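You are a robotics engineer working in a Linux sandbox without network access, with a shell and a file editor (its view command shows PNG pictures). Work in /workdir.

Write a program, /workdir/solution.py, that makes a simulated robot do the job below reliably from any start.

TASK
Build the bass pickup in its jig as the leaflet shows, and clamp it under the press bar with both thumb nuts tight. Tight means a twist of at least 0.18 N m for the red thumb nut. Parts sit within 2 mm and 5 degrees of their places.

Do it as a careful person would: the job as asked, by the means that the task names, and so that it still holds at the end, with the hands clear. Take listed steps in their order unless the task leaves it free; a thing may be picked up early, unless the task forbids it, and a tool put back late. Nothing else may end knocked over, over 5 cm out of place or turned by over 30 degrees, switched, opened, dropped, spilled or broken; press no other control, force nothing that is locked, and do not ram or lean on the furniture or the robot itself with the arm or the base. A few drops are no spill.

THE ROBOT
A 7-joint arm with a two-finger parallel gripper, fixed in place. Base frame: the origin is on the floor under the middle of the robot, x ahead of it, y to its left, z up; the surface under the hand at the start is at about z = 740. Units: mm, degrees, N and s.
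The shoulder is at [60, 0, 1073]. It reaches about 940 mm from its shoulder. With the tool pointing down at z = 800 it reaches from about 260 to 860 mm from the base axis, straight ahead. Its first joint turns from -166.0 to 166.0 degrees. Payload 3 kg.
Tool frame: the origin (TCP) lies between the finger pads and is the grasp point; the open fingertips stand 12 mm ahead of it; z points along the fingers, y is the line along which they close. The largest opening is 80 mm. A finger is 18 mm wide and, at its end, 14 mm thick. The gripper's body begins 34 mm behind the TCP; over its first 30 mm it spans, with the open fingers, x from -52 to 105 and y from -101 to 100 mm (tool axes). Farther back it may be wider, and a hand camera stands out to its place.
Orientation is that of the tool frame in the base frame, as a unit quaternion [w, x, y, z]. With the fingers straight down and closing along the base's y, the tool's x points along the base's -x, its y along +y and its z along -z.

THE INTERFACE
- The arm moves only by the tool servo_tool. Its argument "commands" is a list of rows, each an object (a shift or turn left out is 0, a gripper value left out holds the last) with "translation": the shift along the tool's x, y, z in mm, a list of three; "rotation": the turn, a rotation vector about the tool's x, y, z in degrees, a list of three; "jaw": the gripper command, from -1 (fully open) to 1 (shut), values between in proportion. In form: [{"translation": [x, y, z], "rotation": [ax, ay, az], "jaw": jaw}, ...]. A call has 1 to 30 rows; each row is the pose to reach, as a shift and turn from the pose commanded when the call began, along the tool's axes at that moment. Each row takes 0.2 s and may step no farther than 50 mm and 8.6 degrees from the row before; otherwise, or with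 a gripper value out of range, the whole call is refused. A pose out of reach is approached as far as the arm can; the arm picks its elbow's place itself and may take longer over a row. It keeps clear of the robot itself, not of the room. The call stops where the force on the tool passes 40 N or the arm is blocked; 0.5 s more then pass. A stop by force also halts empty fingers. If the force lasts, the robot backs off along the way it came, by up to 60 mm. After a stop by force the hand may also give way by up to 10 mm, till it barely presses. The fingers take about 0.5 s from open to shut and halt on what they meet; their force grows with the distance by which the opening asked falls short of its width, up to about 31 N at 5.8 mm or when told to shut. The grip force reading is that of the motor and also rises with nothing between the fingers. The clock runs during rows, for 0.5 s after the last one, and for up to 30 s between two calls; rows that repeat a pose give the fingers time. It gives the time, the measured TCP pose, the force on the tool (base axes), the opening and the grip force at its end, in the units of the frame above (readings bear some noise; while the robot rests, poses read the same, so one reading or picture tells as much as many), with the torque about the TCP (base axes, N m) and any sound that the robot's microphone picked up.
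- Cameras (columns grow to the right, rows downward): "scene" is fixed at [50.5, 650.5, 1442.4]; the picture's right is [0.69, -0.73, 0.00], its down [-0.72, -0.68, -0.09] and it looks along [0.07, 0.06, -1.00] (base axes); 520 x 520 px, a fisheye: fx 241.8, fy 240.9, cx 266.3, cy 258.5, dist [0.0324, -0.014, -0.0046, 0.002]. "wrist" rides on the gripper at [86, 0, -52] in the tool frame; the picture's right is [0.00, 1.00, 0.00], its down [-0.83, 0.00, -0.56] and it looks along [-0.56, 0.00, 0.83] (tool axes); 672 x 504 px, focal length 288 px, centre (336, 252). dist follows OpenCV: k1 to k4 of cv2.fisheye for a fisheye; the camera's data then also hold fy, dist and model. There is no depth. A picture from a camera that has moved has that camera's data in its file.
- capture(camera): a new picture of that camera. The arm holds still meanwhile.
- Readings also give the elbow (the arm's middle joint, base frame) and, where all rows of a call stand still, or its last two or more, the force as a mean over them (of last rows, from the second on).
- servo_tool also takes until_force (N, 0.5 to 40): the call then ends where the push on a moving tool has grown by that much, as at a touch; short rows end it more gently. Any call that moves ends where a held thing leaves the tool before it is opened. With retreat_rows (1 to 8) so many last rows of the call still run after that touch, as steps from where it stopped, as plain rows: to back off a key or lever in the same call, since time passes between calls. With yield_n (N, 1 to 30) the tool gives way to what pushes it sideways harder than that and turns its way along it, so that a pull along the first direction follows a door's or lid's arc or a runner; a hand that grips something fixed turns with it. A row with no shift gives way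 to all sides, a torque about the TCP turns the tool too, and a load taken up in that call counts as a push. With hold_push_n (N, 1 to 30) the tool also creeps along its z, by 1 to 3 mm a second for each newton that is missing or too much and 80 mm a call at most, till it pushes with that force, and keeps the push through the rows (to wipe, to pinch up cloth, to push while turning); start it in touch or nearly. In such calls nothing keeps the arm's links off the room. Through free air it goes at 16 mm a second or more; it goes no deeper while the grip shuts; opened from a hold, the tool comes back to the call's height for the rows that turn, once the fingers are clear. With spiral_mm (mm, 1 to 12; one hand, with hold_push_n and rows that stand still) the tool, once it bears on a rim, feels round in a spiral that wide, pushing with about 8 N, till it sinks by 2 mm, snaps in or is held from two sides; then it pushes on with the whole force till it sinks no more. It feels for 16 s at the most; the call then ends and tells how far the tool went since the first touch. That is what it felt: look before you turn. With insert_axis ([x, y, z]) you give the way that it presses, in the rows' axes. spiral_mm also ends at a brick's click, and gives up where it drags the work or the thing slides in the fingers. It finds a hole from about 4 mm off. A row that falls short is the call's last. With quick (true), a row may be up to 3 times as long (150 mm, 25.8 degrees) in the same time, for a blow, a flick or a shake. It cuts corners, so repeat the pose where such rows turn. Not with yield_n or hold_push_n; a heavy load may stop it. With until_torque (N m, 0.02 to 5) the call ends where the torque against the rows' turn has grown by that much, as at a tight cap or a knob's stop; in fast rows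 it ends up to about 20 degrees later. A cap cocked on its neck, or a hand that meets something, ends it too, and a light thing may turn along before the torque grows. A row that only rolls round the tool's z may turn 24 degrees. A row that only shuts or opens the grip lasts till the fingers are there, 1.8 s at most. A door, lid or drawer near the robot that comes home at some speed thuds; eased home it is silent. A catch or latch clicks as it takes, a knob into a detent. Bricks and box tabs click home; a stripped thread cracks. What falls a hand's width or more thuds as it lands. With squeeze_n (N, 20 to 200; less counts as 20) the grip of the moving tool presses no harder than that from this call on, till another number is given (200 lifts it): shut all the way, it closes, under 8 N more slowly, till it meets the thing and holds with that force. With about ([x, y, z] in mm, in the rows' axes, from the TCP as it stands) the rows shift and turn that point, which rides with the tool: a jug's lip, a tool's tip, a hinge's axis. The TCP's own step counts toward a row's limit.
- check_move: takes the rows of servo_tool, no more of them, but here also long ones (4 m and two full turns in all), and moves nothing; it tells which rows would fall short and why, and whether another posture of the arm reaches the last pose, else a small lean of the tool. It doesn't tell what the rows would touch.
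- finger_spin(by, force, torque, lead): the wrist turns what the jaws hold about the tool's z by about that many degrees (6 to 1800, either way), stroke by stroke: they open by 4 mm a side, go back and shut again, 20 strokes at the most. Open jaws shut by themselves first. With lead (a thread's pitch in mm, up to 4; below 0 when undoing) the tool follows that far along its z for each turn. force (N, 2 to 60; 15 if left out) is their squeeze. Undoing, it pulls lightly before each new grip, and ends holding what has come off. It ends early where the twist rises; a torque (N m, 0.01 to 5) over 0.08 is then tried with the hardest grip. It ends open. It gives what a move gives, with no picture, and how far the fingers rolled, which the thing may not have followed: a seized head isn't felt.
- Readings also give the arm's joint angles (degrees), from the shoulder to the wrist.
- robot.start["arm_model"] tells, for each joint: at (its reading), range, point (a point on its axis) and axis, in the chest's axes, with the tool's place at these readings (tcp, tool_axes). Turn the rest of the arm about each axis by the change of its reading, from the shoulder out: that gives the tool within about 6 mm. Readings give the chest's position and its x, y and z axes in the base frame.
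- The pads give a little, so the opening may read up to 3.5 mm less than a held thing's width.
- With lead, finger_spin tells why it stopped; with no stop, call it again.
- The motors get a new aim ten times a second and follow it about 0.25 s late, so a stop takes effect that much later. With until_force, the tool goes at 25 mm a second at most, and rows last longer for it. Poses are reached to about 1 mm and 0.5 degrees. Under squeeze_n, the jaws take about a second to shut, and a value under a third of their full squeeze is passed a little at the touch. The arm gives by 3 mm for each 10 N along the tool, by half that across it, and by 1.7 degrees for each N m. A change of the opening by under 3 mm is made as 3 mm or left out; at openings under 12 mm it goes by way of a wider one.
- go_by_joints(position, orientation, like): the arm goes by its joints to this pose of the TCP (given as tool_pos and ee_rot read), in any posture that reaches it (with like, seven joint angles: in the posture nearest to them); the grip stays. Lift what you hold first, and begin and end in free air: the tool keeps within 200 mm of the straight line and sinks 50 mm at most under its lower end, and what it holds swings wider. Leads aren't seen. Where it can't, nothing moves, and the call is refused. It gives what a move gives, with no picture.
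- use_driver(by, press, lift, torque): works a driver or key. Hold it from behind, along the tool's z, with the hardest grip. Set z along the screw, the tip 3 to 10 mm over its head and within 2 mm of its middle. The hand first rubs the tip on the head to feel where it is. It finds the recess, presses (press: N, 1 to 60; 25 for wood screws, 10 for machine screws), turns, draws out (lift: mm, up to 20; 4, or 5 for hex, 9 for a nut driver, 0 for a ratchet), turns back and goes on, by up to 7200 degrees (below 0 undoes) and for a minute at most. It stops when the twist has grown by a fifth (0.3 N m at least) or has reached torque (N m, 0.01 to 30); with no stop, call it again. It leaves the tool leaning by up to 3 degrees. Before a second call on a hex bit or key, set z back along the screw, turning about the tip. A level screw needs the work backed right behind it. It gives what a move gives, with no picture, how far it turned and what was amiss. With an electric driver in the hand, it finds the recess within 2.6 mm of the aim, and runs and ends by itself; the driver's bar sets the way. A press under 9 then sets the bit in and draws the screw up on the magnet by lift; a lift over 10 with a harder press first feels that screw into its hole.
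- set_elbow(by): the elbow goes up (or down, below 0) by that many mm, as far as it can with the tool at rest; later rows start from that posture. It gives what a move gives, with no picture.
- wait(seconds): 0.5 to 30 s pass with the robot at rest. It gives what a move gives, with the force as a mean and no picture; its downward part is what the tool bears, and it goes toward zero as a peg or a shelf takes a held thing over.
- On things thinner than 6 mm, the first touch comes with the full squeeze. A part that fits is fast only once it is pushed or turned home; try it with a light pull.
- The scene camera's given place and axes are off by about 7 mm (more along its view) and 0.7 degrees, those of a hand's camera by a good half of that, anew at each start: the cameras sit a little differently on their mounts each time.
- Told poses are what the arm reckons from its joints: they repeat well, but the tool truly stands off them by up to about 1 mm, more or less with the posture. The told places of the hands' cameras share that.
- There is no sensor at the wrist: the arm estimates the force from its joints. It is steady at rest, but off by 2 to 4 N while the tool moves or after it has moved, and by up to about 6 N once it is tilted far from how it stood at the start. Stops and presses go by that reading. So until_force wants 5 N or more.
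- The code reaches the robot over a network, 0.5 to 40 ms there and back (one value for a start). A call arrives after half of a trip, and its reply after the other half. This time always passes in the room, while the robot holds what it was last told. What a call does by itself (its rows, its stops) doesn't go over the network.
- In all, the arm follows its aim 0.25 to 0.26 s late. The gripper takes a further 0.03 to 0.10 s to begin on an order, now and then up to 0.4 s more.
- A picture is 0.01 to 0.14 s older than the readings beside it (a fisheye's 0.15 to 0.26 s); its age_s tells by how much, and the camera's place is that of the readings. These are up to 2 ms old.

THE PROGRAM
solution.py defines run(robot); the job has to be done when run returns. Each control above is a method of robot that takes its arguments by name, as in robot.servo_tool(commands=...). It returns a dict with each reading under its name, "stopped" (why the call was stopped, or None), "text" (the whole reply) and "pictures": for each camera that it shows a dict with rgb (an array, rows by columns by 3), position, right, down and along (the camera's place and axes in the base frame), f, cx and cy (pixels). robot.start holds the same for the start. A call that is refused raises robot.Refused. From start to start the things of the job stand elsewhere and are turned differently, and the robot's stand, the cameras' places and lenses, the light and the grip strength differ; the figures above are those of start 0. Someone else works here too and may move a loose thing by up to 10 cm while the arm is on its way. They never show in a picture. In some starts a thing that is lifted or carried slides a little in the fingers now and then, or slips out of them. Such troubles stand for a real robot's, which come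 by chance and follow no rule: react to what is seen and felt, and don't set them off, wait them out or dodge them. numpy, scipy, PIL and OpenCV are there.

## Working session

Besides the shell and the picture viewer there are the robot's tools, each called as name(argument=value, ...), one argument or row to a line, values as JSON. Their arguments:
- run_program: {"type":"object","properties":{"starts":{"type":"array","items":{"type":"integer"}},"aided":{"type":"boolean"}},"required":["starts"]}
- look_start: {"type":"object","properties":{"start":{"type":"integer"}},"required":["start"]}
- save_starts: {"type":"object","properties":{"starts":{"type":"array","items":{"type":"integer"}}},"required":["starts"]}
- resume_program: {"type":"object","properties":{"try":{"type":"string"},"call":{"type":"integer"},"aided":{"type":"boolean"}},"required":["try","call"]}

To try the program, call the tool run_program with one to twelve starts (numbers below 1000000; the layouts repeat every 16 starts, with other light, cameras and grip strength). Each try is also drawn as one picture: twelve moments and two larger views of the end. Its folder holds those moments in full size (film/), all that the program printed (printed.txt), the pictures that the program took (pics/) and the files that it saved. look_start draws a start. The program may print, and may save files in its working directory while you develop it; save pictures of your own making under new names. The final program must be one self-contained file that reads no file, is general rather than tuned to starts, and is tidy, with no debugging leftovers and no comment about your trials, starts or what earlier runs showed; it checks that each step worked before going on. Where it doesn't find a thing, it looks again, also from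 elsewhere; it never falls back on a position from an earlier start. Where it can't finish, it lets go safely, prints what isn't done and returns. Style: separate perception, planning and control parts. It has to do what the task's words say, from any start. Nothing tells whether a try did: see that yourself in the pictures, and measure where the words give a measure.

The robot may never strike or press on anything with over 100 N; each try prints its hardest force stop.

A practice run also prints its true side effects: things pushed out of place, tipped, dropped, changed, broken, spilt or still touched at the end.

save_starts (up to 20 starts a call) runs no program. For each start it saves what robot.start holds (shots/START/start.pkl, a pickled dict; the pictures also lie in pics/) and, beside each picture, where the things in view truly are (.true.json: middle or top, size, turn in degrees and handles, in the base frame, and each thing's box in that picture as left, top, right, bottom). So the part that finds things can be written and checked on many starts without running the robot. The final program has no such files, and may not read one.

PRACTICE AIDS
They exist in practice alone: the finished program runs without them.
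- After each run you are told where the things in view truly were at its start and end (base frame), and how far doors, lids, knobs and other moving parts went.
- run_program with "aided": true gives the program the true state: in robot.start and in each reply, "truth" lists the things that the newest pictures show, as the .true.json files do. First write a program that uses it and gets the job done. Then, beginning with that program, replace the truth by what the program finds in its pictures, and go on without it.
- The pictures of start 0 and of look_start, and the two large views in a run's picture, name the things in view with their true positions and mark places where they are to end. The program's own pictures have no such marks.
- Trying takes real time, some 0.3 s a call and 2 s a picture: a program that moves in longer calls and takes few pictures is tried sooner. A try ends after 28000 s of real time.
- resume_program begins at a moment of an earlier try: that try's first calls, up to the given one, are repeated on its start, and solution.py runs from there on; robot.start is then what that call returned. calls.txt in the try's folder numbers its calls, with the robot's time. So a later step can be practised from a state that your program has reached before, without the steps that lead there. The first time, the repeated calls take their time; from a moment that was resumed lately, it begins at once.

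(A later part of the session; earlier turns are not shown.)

run_program(
  starts=[181,182,183,184,185,186,187,188,189,190,191,192],
)

```text
start 181: the program ran to its end; ended at 1602 s after 1015 calls; force stops 0; side effects: none; picture: runs/050_start181/film.png
truly, at the start (base frame, mm): brass baseplate middle [437.0, 684.0, 746.0], turned -18.0 degrees; wound coil middle [437.0, 379.0, 747.0], turned -41.0 degrees; wound coil middle [333.0, 480.0, 747.0], turned -16.0 degrees; rod magnet middle [686.0, 488.0, 749.0], turned -16.0 degrees; rod magnet middle [717.0, 522.0, 749.0], turned 19.0 degrees; rod magnet middle [819.0, 78.0, 749.0], turned -24.0 degrees; rod magnet middle [736.0, 406.0, 749.0], turned 18.0 degrees; rod magnet middle [731.0, 132.0, 749.0], turned -127.0 degrees; pickup cover shell middle [233.0, 692.0, 748.0], turned -162.0 degrees; press bar middle [493.0, 210.0, 746.0], turned 145.0 degrees; red thumb nut middle [867.0, 216.0, 747.0], turned -125.0 degrees; red thumb nut middle [788.0, 316.0, 747.0], turned -32.0 degrees; magnet holder middle [732.0, 272.0, 748.0], turned -45.0 degrees
truly, at the end (base frame, mm): brass baseplate middle [598.0, 456.0, 762.0], turned -45.0 degrees; pickup cover shell middle [598.0, 456.0, 767.0], turned 135.0 degrees; press bar middle [598.0, 457.0, 784.0], turned 135.0 degrees; red thumb nut middle [646.0, 408.0, 798.0], turned -92.0 degrees; red thumb nut middle [549.0, 504.0, 798.0], turned 15.0 degrees; pickup leaflet middle [765.0, 668.0, 873.0], turned -48.0 degrees; plate rest middle [414.0, 555.0, 745.0], turned -45.0 degrees; magnet holder middle [732.0, 272.0, 748.0], turned -45.0 degrees
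Trying again: a move fell short (stopped in row 22: the held thing left the tool; the commanded pose is now the measured one).
Trying again: a move fell short (stopped in row 6: the held thing left the tool; the commanded pose is now the measured one).
A thumb nut is tight at about 0.22 N m.
A thumb nut is tight at about 0.23 N m.
The pickup is built and clamped.

start 182: the program ran to its end; ended at 866 s after 416 calls; force stops 0; side effects: none; picture: runs/050_start182/film.png
truly, at the start (base frame, mm): brass baseplate middle [509.0, 302.0, 746.0], turned -169.0 degrees; wound coil middle [553.0, 393.0, 747.0], turned 143.0 degrees; wound coil middle [798.0, 405.0, 747.0], turned 68.0 degrees; rod magnet middle [660.0, -9.0, 749.0], turned 86.0 degrees; rod magnet middle [730.0, -86.0, 749.0], turned 82.0 degrees; rod magnet middle [787.0, 200.0, 749.0], turned -29.0 degrees; rod magnet middle [797.0, 106.0, 749.0], turned -124.0 degrees; rod magnet middle [614.0, 288.0, 749.0], turned -129.0 degrees; rod magnet middle [793.0, 274.0, 749.0], turned 168.0 degrees; rod magnet middle [794.0, 331.0, 749.0], turned 164.0 degrees; rod magnet middle [598.0, 85.0, 749.0], turned 124.0 degrees; pickup cover shell middle [594.0, 672.0, 748.0], turned -73.0 degrees; press bar middle [530.0, 115.0, 746.0], turned -62.0 degrees; red thumb nut middle [753.0, -34.0, 747.0], turned -11.0 degrees; red thumb nut middle [788.0, 50.0, 747.0], turned 69.0 degrees
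truly, at the end (base frame, mm): brass baseplate middle [695.0, 350.0, 762.0], turned 90.0 degrees; pickup cover shell middle [696.0, 350.0, 767.0], turned -90.0 degrees; press bar middle [695.0, 350.0, 784.0], turned -90.0 degrees; red thumb nut middle [695.0, 282.0, 798.0], turned -11.0 degrees; red thumb nut middle [695.0, 418.0, 798.0], turned 51.0 degrees; pickup leaflet middle [956.0, 303.0, 873.0], turned -96.0 degrees; plate rest middle [635.0, 550.0, 745.0], turned -90.0 degrees; magnet holder middle [660.0, 125.0, 748.0], turned -90.0 degrees
A thumb nut is tight at about 0.45 N m.
A thumb nut is tight at about 0.49 N m.
The pickup is built and clamped.

start 183: the program ran to its end; ended at 454 s after 223 calls; force stops 0; side effects: none; picture: runs/050_start183/film.png
truly, at the start (base frame, mm): brass baseplate middle [71.0, 747.0, 746.0], turned 139.0 degrees; wound coil middle [547.0, 649.0, 747.0], turned 94.0 degrees; wound coil middle [351.0, 507.0, 747.0], turned 88.0 degrees; rod magnet middle [629.0, 592.0, 749.0], turned -20.0 degrees; rod magnet middle [491.0, 389.0, 749.0], turned 176.0 degrees; rod magnet middle [651.0, 328.0, 749.0], turned -164.0 degrees; rod magnet middle [619.0, 632.0, 749.0], turned 24.0 degrees; rod magnet middle [429.0, 429.0, 749.0], turned -168.0 degrees; rod magnet middle [467.0, 404.0, 749.0], turned 64.0 degrees; rod magnet middle [650.0, 271.0, 749.0], turned 158.0 degrees; pickup cover shell middle [199.0, 657.0, 748.0], turned 122.0 degrees; press bar middle [718.0, 490.0, 746.0], turned -50.0 degrees; red thumb nut middle [541.0, 296.0, 747.0], turned -13.0 degrees; red thumb nut middle [748.0, 333.0, 747.0], turned 89.0 degrees; magnet holder middle [590.0, 414.0, 748.0], turned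 -45.0 degrees
truly, at the end (base frame, mm): brass baseplate middle [439.0, 616.0, 785.0], turned 128.0 degrees; wound coil middle [547.0, 649.0, 747.0], turned 94.0 degrees; wound coil middle [351.0, 507.0, 747.0], turned 88.0 degrees; rod magnet middle [340.0, 680.0, 749.0], turned -163.0 degrees; rod magnet middle [491.0, 389.0, 749.0], turned 176.0 degrees; rod magnet middle [651.0, 328.0, 749.0], turned -164.0 degrees; rod magnet middle [429.0, 429.0, 749.0], turned -168.0 degrees; rod magnet middle [467.0, 404.0, 749.0], turned 64.0 degrees; rod magnet middle [650.0, 271.0, 749.0], turned 158.0 degrees; pickup cover shell middle [199.0, 657.0, 748.0], turned 122.0 degrees; press bar middle [718.0, 490.0, 746.0], turned -50.0 degrees; red thumb nut middle [541.0, 296.0, 747.0], turned -13.0 degrees; red thumb nut middle [748.0, 333.0, 747.0], turned 89.0 degrees; plate rest middle [272.0, 697.0, 745.0], turned -45.0 degrees; pickup leaflet middle [642.0, 796.0, 873.0], turned -47.0 degrees
Trying again: a move fell short (stopped in row 22: the held thing left the tool; the commanded pose is now the measured one).
Stopped: no baseplate is to be found. Not done: fit a baseplate (1), fit a coil (2), fit a magnet (8), fit a cover (1), fit a press bar (1), fit a thumb nut (2), tighten a thumb nut (2).

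start 184: the program ran to its end; ended at 880 s after 429 calls; force stops 0; side effects: none; picture: runs/050_start184/film.png
truly, at the start (base frame, mm): brass baseplate middle [492.0, 285.0, 746.0], turned 14.0 degrees; wound coil middle [745.0, 399.0, 747.0], turned 98.0 degrees; wound coil middle [512.0, 464.0, 747.0], turned 152.0 degrees; rod magnet middle [526.0, 135.0, 749.0], turned 28.0 degrees; rod magnet middle [723.0, 251.0, 749.0], turned 98.0 degrees; rod magnet middle [517.0, -50.0, 749.0], turned 178.0 degrees; rod magnet middle [678.0, -35.0, 749.0], turned 158.0 degrees; rod magnet middle [603.0, -17.0, 749.0], turned -65.0 degrees; rod magnet middle [498.0, 370.0, 749.0], turned -165.0 degrees; rod magnet middle [511.0, 19.0, 749.0], turned 109.0 degrees; rod magnet middle [725.0, 189.0, 749.0], turned 41.0 degrees; pickup cover shell middle [466.0, 564.0, 748.0], turned 31.0 degrees; press bar middle [790.0, -79.0, 746.0], turned 87.0 degrees; red thumb nut middle [584.0, 235.0, 747.0], turned 124.0 degrees; red thumb nut middle [475.0, 113.0, 747.0], turned -9.0 degrees; plate rest middle [585.0, 550.0, 745.0], turned -90.0 degrees
truly, at the end (base frame, mm): brass baseplate middle [645.0, 350.0, 762.0], turned 90.0 degrees; pickup cover shell middle [645.0, 350.0, 767.0], turned -90.0 degrees; press bar middle [645.0, 350.0, 784.0], turned 90.0 degrees; red thumb nut middle [645.0, 418.0, 798.0], turned 125.0 degrees; red thumb nut middle [645.0, 282.0, 798.0], turned -38.0 degrees; pickup leaflet middle [898.0, 417.0, 873.0], turned -85.0 degrees; plate rest middle [585.0, 550.0, 745.0], turned -90.0 degrees; magnet holder middle [610.0, 125.0, 748.0], turned -90.0 degrees
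A thumb nut is tight at about 0.30 N m.
A thumb nut is tight at about 0.33 N m.
The pickup is built and clamped.

start 185: the program ran to its end; ended at 912 s after 441 calls; force stops 0; side effects: none; picture: runs/050_start185/film.png
truly, at the start (base frame, mm): brass baseplate middle [599.0, 457.0, 753.0], turned -125.0 degrees; wound coil middle [751.0, 540.0, 747.0], turned 88.0 degrees; wound coil middle [452.0, 469.0, 747.0], turned -24.0 degrees; rod magnet middle [579.0, -40.0, 749.0], turned -50.0 degrees; rod magnet middle [469.0, 61.0, 749.0], turned 159.0 degrees; rod magnet middle [718.0, 209.0, 749.0], turned 142.0 degrees; rod magnet middle [514.0, 10.0, 749.0], turned 155.0 degrees; rod magnet middle [510.0, 168.0, 749.0], turned -160.0 degrees; rod magnet middle [743.0, 359.0, 749.0], turned 81.0 degrees; rod magnet middle [735.0, 63.0, 749.0], turned 131.0 degrees; rod magnet middle [550.0, 292.0, 749.0], turned -175.0 degrees; pickup cover shell middle [639.0, 633.0, 748.0], turned -49.0 degrees; press bar middle [789.0, -5.0, 746.0], turned 167.0 degrees; red thumb nut middle [518.0, 236.0, 747.0], turned -84.0 degrees; red thumb nut middle [709.0, -91.0, 747.0], turned -141.0 degrees; magnet holder middle [610.0, 75.0, 748.0], turned -90.0 degrees
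truly, at the end (base frame, mm): brass baseplate middle [645.0, 300.0, 762.0], turned 90.0 degrees; pickup cover shell middle [645.0, 300.0, 767.0], turned -90.0 degrees; press bar middle [645.0, 300.0, 784.0], turned -90.0 degrees; red thumb nut middle [645.0, 368.0, 798.0], turned -55.0 degrees; red thumb nut middle [645.0, 232.0, 798.0], turned -135.0 degrees; pickup leaflet middle [902.0, 362.0, 873.0], turned -95.0 degrees; magnet holder middle [610.0, 75.0, 748.0], turned -90.0 degrees; plate rest middle [584.0, 517.0, 745.0], turned -88.0 degrees
Trying again: a move fell short (stopped in row 4: the held thing left the tool; the commanded pose is now the measured one).
A thumb nut is tight at about 0.40 N m.
A thumb nut is tight at about 0.40 N m.
The pickup is built and clamped.

start 186: the program ran to its end; ended at 1089 s after 633 calls; force stops 0; side effects: none; picture: runs/050_start186/film.png
truly, at the start (base frame, mm): brass baseplate middle [714.0, 426.0, 746.0], turned -30.0 degrees; wound coil middle [697.0, 304.0, 747.0], turned -173.0 degrees; wound coil middle [732.0, 234.0, 747.0], turned -38.0 degrees; rod magnet middle [741.0, -103.0, 749.0], turned 27.0 degrees; rod magnet middle [633.0, -243.0, 749.0], turned 23.0 degrees; rod magnet middle [559.0, 138.0, 749.0], turned -42.0 degrees; rod magnet middle [674.0, -44.0, 749.0], turned 55.0 degrees; rod magnet middle [830.0, -164.0, 749.0], turned 77.0 degrees; rod magnet middle [472.0, 178.0, 749.0], turned -48.0 degrees; rod magnet middle [544.0, 24.0, 749.0], turned 139.0 degrees; rod magnet middle [406.0, -103.0, 749.0], turned 67.0 degrees; pickup cover shell middle [569.0, 434.0, 748.0], turned -143.0 degrees; press bar middle [810.0, -241.0, 746.0], turned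 -9.0 degrees; red thumb nut middle [446.0, -282.0, 747.0], turned 177.0 degrees; red thumb nut middle [750.0, 10.0, 747.0], turned -13.0 degrees; plate rest middle [585.0, 300.0, 745.0], turned -90.0 degrees
truly, at the end (base frame, mm): brass baseplate middle [645.0, 100.0, 762.0], turned -90.0 degrees; pickup cover shell middle [646.0, 101.0, 767.0], turned -90.0 degrees; press bar middle [646.0, 101.0, 784.0], turned 90.0 degrees; red thumb nut middle [645.0, 32.0, 798.0], turned -145.0 degrees; red thumb nut middle [645.0, 168.0, 798.0], turned 44.0 degrees; pickup leaflet middle [887.0, 84.0, 873.0], turned -91.0 degrees; plate rest middle [585.0, 300.0, 745.0], turned -90.0 degrees; magnet holder middle [610.0, -125.0, 748.0], turned -90.0 degrees
Trying again: the coil no longer lies as it did.
A thumb nut is tight at about 0.27 N m.
A thumb nut is tight at about 0.31 N m.
The pickup is built and clamped.

start 187: the program ran to its end; ended at 845 s after 410 calls; force stops 0; side effects: none; picture: runs/050_start187/film.png
truly, at the start (base frame, mm): brass baseplate middle [763.0, 479.0, 746.0], turned -60.0 degrees; wound coil middle [733.0, 246.0, 747.0], turned -36.0 degrees; wound coil middle [615.0, 504.0, 747.0], turned 87.0 degrees; rod magnet middle [814.0, -208.0, 749.0], turned 163.0 degrees; rod magnet middle [680.0, -185.0, 749.0], turned -65.0 degrees; rod magnet middle [541.0, -16.0, 749.0], turned 38.0 degrees; rod magnet middle [615.0, -125.0, 749.0], turned 64.0 degrees; rod magnet middle [747.0, 0.0, 749.0], turned -67.0 degrees; rod magnet middle [697.0, 109.0, 749.0], turned 111.0 degrees; rod magnet middle [466.0, -102.0, 749.0], turned 98.0 degrees; rod magnet middle [733.0, 124.0, 749.0], turned 37.0 degrees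; pickup cover shell middle [525.0, 229.0, 748.0], turned 124.0 degrees; press bar middle [701.0, 5.0, 746.0], turned -92.0 degrees; red thumb nut middle [442.0, 175.0, 747.0], turned 8.0 degrees; red thumb nut middle [426.0, -24.0, 747.0], turned 143.0 degrees; magnet holder middle [610.0, -25.0, 748.0], turned -90.0 degrees
truly, at the end (base frame, mm): brass baseplate middle [645.0, 200.0, 762.0], turned -90.0 degrees; pickup cover shell middle [646.0, 200.0, 767.0], turned 90.0 degrees; press bar middle [645.0, 200.0, 784.0], turned -90.0 degrees; red thumb nut middle [645.0, 268.0, 798.0], turned -19.0 degrees; red thumb nut middle [645.0, 132.0, 798.0], turned 145.0 degrees; pickup leaflet middle [895.0, 140.0, 873.0], turned -89.0 degrees; plate rest middle [585.0, 400.0, 745.0], turned -90.0 degrees; magnet holder middle [610.0, -25.0, 748.0], turned -90.0 degrees
A thumb nut is tight at about 0.29 N m.
A thumb nut is tight at about 0.31 N m.
The pickup is built and clamped.

start 188: the program ran to its end; ended at 897 s after 681 calls; force stops 0; side effects: none; picture: runs/050_start188/film.png
truly, at the start (base frame, mm): brass baseplate middle [570.0, 385.0, 754.0], turned -180.0 degrees; wound coil middle [550.0, 217.0, 747.0], turned -75.0 degrees; wound coil middle [747.0, 521.0, 747.0], turned 47.0 degrees; rod magnet middle [723.0, 248.0, 749.0], turned -52.0 degrees; rod magnet middle [563.0, 285.0, 749.0], turned -78.0 degrees; rod magnet middle [689.0, 78.0, 749.0], turned -162.0 degrees; rod magnet middle [698.0, -172.0, 749.0], turned -172.0 degrees; rod magnet middle [733.0, 294.0, 749.0], turned 33.0 degrees; rod magnet middle [673.0, -116.0, 749.0], turned -20.0 degrees; rod magnet middle [765.0, 273.0, 749.0], turned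 32.0 degrees; rod magnet middle [420.0, -43.0, 749.0], turned -28.0 degrees; pickup cover shell middle [502.0, 592.0, 748.0], turned 41.0 degrees; press bar middle [747.0, 91.0, 746.0], turned -93.0 degrees; red thumb nut middle [530.0, 136.0, 747.0], turned -40.0 degrees; red thumb nut middle [455.0, 142.0, 747.0], turned 117.0 degrees; magnet holder middle [610.0, -25.0, 748.0], turned -90.0 degrees
truly, at the end (base frame, mm): brass baseplate middle [645.0, 200.0, 762.0], turned 90.0 degrees; wound coil middle [634.0, 200.0, 766.0], turned -90.0 degrees; wound coil middle [657.0, 200.0, 766.0], turned 90.0 degrees; rod magnet middle [634.0, 172.0, 768.0], turned -110.0 degrees; rod magnet middle [634.0, 191.0, 768.0], turned -103.0 degrees; rod magnet middle [560.0, 201.0, 749.0], turned -172.0 degrees; rod magnet middle [656.0, 211.0, 778.0], turned 67.0 degrees; rod magnet middle [765.0, 273.0, 749.0], turned 32.0 degrees; pickup cover shell middle [502.0, 592.0, 748.0], turned 41.0 degrees; press bar middle [747.0, 91.0, 746.0], turned -93.0 degrees; red thumb nut middle [530.0, 136.0, 747.0], turned -40.0 degrees; red thumb nut middle [455.0, 142.0, 747.0], turned 117.0 degrees; magnet holder middle [610.0, -25.0, 748.0], turned -90.0 degrees; plate rest middle [598.0, 432.0, 745.0], turned -97.0 degrees; pickup leaflet middle [887.0, 243.0, 873.0], turned -90.0 degrees
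Trying again: a move fell short (stopped in row 18: the held thing left the tool; the commanded pose is now the measured one).
Trying again: the magnet did not go in.
Trying again: the magnet did not go in.
Trying again: the magnet did not go in.
Trying again: the magnet did not go in.
Trying again: the magnet did not go in.
Trying again: the magnet did not go in.
Stopped: the magnet did not go in. Not done: fit a magnet (6), fit a cover (1), fit a press bar (1), fit a thumb nut (2), tighten a thumb nut (2).

start 189: the program ran to its end; ended at 1460 s after 904 calls; force stops 0; side effects: none; picture: runs/050_start189/film.png
truly, at the start (base frame, mm): brass baseplate middle [411.0, 568.0, 746.0], turned 79.0 degrees; wound coil middle [718.0, 408.0, 747.0], turned -89.0 degrees; wound coil middle [514.0, 429.0, 747.0], turned 172.0 degrees; rod magnet middle [442.0, 148.0, 749.0], turned -145.0 degrees; rod magnet middle [539.0, 296.0, 749.0], turned -176.0 degrees; rod magnet middle [445.0, 212.0, 749.0], turned -53.0 degrees; rod magnet middle [499.0, 114.0, 749.0], turned -109.0 degrees; rod magnet middle [754.0, 176.0, 749.0], turned 121.0 degrees; rod magnet middle [515.0, 164.0, 749.0], turned 169.0 degrees; rod magnet middle [643.0, -42.0, 749.0], turned 3.0 degrees; pickup cover shell middle [677.0, 556.0, 748.0], turned -157.0 degrees; press bar middle [700.0, 179.0, 746.0], turned -83.0 degrees; red thumb nut middle [708.0, 312.0, 747.0], turned -179.0 degrees; red thumb nut middle [676.0, 35.0, 747.0], turned -58.0 degrees
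truly, at the end (base frame, mm): brass baseplate middle [644.0, 400.0, 762.0], turned 90.0 degrees; pickup cover shell middle [645.0, 400.0, 767.0], turned 90.0 degrees; press bar middle [645.0, 401.0, 784.0], turned -90.0 degrees; red thumb nut middle [645.0, 468.0, 798.0], turned 98.0 degrees; red thumb nut middle [645.0, 332.0, 798.0], turned -74.0 degrees; pickup leaflet middle [894.0, 273.0, 873.0], turned -84.0 degrees; plate rest middle [585.0, 600.0, 745.0], turned -90.0 degrees; magnet holder middle [610.0, 175.0, 748.0], turned -90.0 degrees
Trying again: the coil no longer lies as it did.
Trying again: a move fell short (stopped in row 4: the held thing left the tool; the commanded pose is now the measured one).
A thumb nut is tight at about 0.32 N m.
A thumb nut is tight at about 0.21 N m.
The pickup is built and clamped.

start 190: the program ran to its end; ended at 1005 s after 508 calls; force stops 0; side effects: none; picture: runs/050_start190/film.png
truly, at the start (base frame, mm): brass baseplate middle [266.0, 463.0, 752.0], turned -117.0 degrees; wound coil middle [393.0, 680.0, 747.0], turned -38.0 degrees; wound coil middle [410.0, 447.0, 747.0], turned 27.0 degrees; rod magnet middle [499.0, 647.0, 749.0], turned 105.0 degrees; rod magnet middle [421.0, 531.0, 749.0], turned 173.0 degrees; rod magnet middle [724.0, 373.0, 749.0], turned -51.0 degrees; rod magnet middle [729.0, 266.0, 749.0], turned -24.0 degrees; rod magnet middle [759.0, 422.0, 749.0], turned 173.0 degrees; rod magnet middle [561.0, 622.0, 749.0], turned -168.0 degrees; rod magnet middle [797.0, 313.0, 749.0], turned 131.0 degrees; rod magnet middle [444.0, 415.0, 749.0], turned 78.0 degrees; pickup cover shell middle [277.0, 771.0, 748.0], turned 114.0 degrees; press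 bar middle [577.0, 271.0, 746.0], turned -27.0 degrees; red thumb nut middle [520.0, 399.0, 747.0], turned -38.0 degrees; red thumb nut middle [856.0, 389.0, 747.0], turned -5.0 degrees; plate rest middle [264.0, 530.0, 745.0], turned -13.0 degrees
truly, at the end (base frame, mm): brass baseplate middle [527.0, 527.0, 762.0], turned 135.0 degrees; pickup cover shell middle [527.0, 527.0, 767.0], turned 135.0 degrees; press bar middle [527.0, 527.0, 784.0], turned -45.0 degrees; red thumb nut middle [479.0, 575.0, 798.0], turned -19.0 degrees; red thumb nut middle [575.0, 479.0, 798.0], turned -133.0 degrees; pickup leaflet middle [700.0, 722.0, 873.0], turned -50.0 degrees; magnet holder middle [661.0, 343.0, 748.0], turned -45.0 degrees; plate rest middle [265.0, 530.0, 745.0], turned -13.0 degrees
Trying again: a move fell short (stopped in row 4: the held thing left the tool; the commanded pose is now the measured one).
Trying again: the thumb nut no longer lies as it did.
A thumb nut is tight at about 0.33 N m.
A thumb nut is tight at about 0.55 N m.
The pickup is built and clamped.

start 191: the program ran to its end; ended at 800 s after 369 calls; force stops 0; side effects: none; picture: runs/050_start191/film.png
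truly, at the start (base frame, mm): brass baseplate middle [500.0, 81.0, 746.0], turned -37.0 degrees; wound coil middle [491.0, 240.0, 747.0], turned 93.0 degrees; wound coil middle [678.0, 426.0, 747.0], turned -67.0 degrees; rod magnet middle [715.0, 276.0, 749.0], turned -130.0 degrees; rod magnet middle [722.0, -194.0, 749.0], turned -17.0 degrees; rod magnet middle [637.0, -144.0, 749.0], turned -160.0 degrees; rod magnet middle [552.0, -230.0, 749.0], turned 125.0 degrees; rod magnet middle [589.0, 309.0, 749.0], turned -134.0 degrees; rod magnet middle [733.0, -114.0, 749.0], turned 21.0 degrees; rod magnet middle [797.0, 255.0, 749.0], turned -14.0 degrees; rod magnet middle [708.0, 32.0, 749.0], turned -129.0 degrees; pickup cover shell middle [470.0, 484.0, 748.0], turned -147.0 degrees; press bar middle [832.0, -116.0, 746.0], turned -93.0 degrees; red thumb nut middle [708.0, 87.0, 747.0], turned 46.0 degrees; red thumb nut middle [756.0, -74.0, 747.0], turned 41.0 degrees; magnet holder middle [610.0, -25.0, 748.0], turned -90.0 degrees
truly, at the end (base frame, mm): brass baseplate middle [645.0, 200.0, 762.0], turned -90.0 degrees; pickup cover shell middle [645.0, 200.0, 767.0], turned -90.0 degrees; press bar middle [645.0, 200.0, 784.0], turned -90.0 degrees; red thumb nut middle [645.0, 268.0, 798.0], turned -10.0 degrees; red thumb nut middle [645.0, 132.0, 798.0], turned 41.0 degrees; pickup leaflet middle [922.0, 212.0, 873.0], turned -88.0 degrees; plate rest middle [585.0, 400.0, 745.0], turned -90.0 degrees; magnet holder middle [610.0, -25.0, 748.0], turned -90.0 degrees
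A thumb nut is tight at about 0.40 N m.
A thumb nut is tight at about 0.44 N m.
The pickup is built and clamped.

start 192: the program ran to its end; ended at 990 s after 537 calls; force stops 0; side effects: none; picture: runs/050_start192/film.png
truly, at the start (base frame, mm): brass baseplate middle [623.0, 626.0, 746.0], turned 129.0 degrees; wound coil middle [548.0, 232.0, 747.0], turned 30.0 degrees; wound coil middle [669.0, 477.0, 747.0], turned -31.0 degrees; rod magnet middle [777.0, 56.0, 749.0], turned 62.0 degrees; rod magnet middle [468.0, 49.0, 749.0], turned 139.0 degrees; rod magnet middle [545.0, 158.0, 749.0], turned -25.0 degrees; rod magnet middle [894.0, 78.0, 749.0], turned 47.0 degrees; rod magnet middle [479.0, 166.0, 749.0], turned 120.0 degrees; rod magnet middle [464.0, 20.0, 749.0], turned 17.0 degrees; rod magnet middle [607.0, -25.0, 749.0], turned -66.0 degrees; rod magnet middle [706.0, 382.0, 749.0], turned 14.0 degrees; pickup cover shell middle [534.0, 375.0, 748.0], turned -92.0 degrees; press bar middle [700.0, 100.0, 746.0], turned -93.0 degrees; red thumb nut middle [654.0, -45.0, 747.0], turned -86.0 degrees; red thumb nut middle [462.0, -58.0, 747.0], turned -138.0 degrees; magnet holder middle [610.0, 75.0, 748.0], turned -90.0 degrees
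truly, at the end (base frame, mm): brass baseplate middle [645.0, 300.0, 762.0], turned 90.0 degrees; pickup cover shell middle [645.0, 301.0, 767.0], turned -90.0 degrees; press bar middle [645.0, 301.0, 784.0], turned -90.0 degrees; red thumb nut middle [645.0, 368.0, 798.0], turned -86.0 degrees; red thumb nut middle [645.0, 232.0, 798.0], turned -138.0 degrees; pickup leaflet middle [878.0, 351.0, 873.0], turned -90.0 degrees; plate rest middle [585.0, 500.0, 745.0], turned -90.0 degrees; magnet holder middle [610.0, 75.0, 748.0], turned -90.0 degrees
A thumb nut is tight at about 0.33 N m.
A thumb nut is tight at about 0.31 N m.
The pickup is built and clamped.
```

View /workdir/runs/050_start183/film.png

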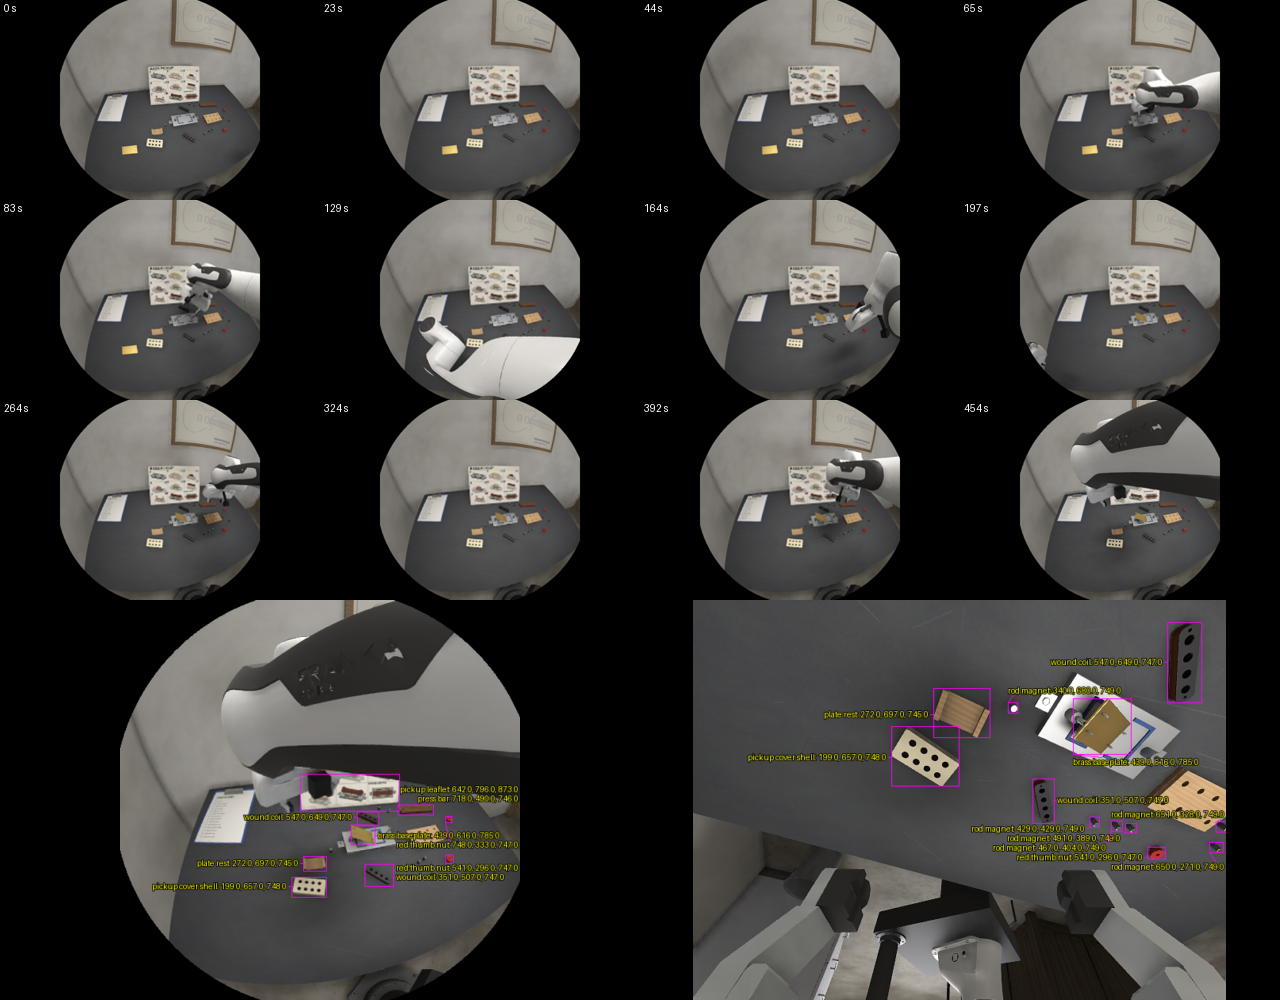

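View /workdir/runs/050_start188/film.png

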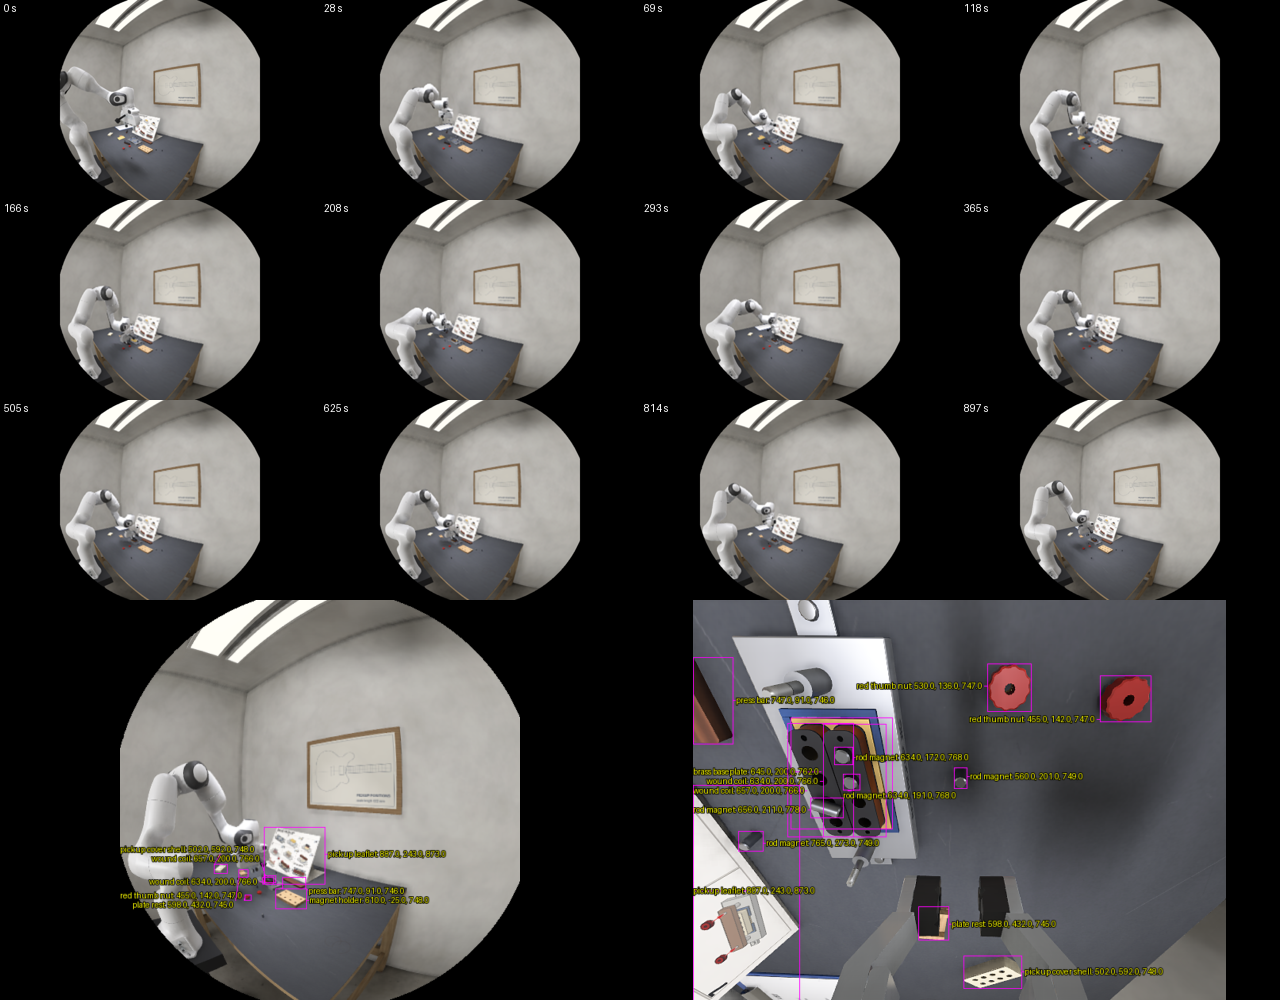

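```bash
cd /workdir && ls runs/050_start183 runs/050_start183/pics | head -80 && sed -n 1,40p runs/050_start183/calls.txt | cut -c1-260
```

```text
runs/050_start183:
calls.txt
film
film.png
pics
printed.txt
solution.py

runs/050_start183/pics:
000_scene.json
000_scene.png
000_wrist.json
000_wrist.png
002_wrist.json
002_wrist.png
004_wrist.json
004_wrist.png
007_wrist.json
007_wrist.png
009_wrist.json
009_wrist.png
011_wrist.json
011_wrist.png
014_wrist.json
014_wrist.png
017_wrist.json
017_wrist.png
021_wrist.json
021_wrist.png
024_wrist.json
024_wrist.png
027_wrist.json
027_wrist.png
029_wrist.json
029_wrist.png
032_wrist.json
032_wrist.png
035_wrist.json
035_wrist.png
038_wrist.json
038_wrist.png
041_wrist.json
041_wrist.png
044_wrist.json
044_wrist.png
046_wrist.json
046_wrist.png
049_wrist.json
049_wrist.png
051_wrist.json
051_wrist.png
054_wrist.json
054_wrist.png
056_wrist.json
056_wrist.png
059_wrist.json
059_wrist.png
061_wrist.json
061_wrist.png
064_wrist.json
064_wrist.png
066_wrist.json
066_wrist.png
069_wrist.json
069_wrist.png
075_wrist.json
075_wrist.png
078_wrist.json
078_wrist.png
085_wrist.json
085_wrist.png
092_wrist.json
092_wrist.png
094_wrist.json
094_wrist.png
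096_wrist.json
096_wrist.png
099_wrist.json
099_wrist.png
101_wrist.json
1 1.9 s servo_tool
2 2.0 s capture
3 4.8 s servo_tool
4 4.8 s capture
5 11.2 s servo_tool
6 11.2 s capture
7 12.9 s servo_tool
8 13.0 s capture
9 14.7 s servo_tool
10 14.8 s capture
11 16.5 s servo_tool
12 16.6 s capture
13 17.6 s set_elbow
14 19.3 s servo_tool
15 19.4 s capture
16 20.4 s set_elbow
17 23.0 s servo_tool
18 23.0 s capture
19 24.1 s set_elbow
20 26.5 s servo_tool
21 26.5 s capture
22 29.0 s servo_tool
23 29.1 s capture
24 31.6 s servo_tool
25 31.6 s capture
26 34.1 s servo_tool
27 34.2 s capture
28 35.4 s set_elbow
29 37.7 s servo_tool
30 37.8 s capture
31 43.5 s servo_tool
32 43.5 s capture
33 44.8 s set_elbow
34 47.3 s servo_tool
35 47.3 s capture
36 49.8 s servo_tool
37 49.9 s capture
38 52.4 s servo_tool
39 52.4 s capture
40 54.9 s servo_tool
```

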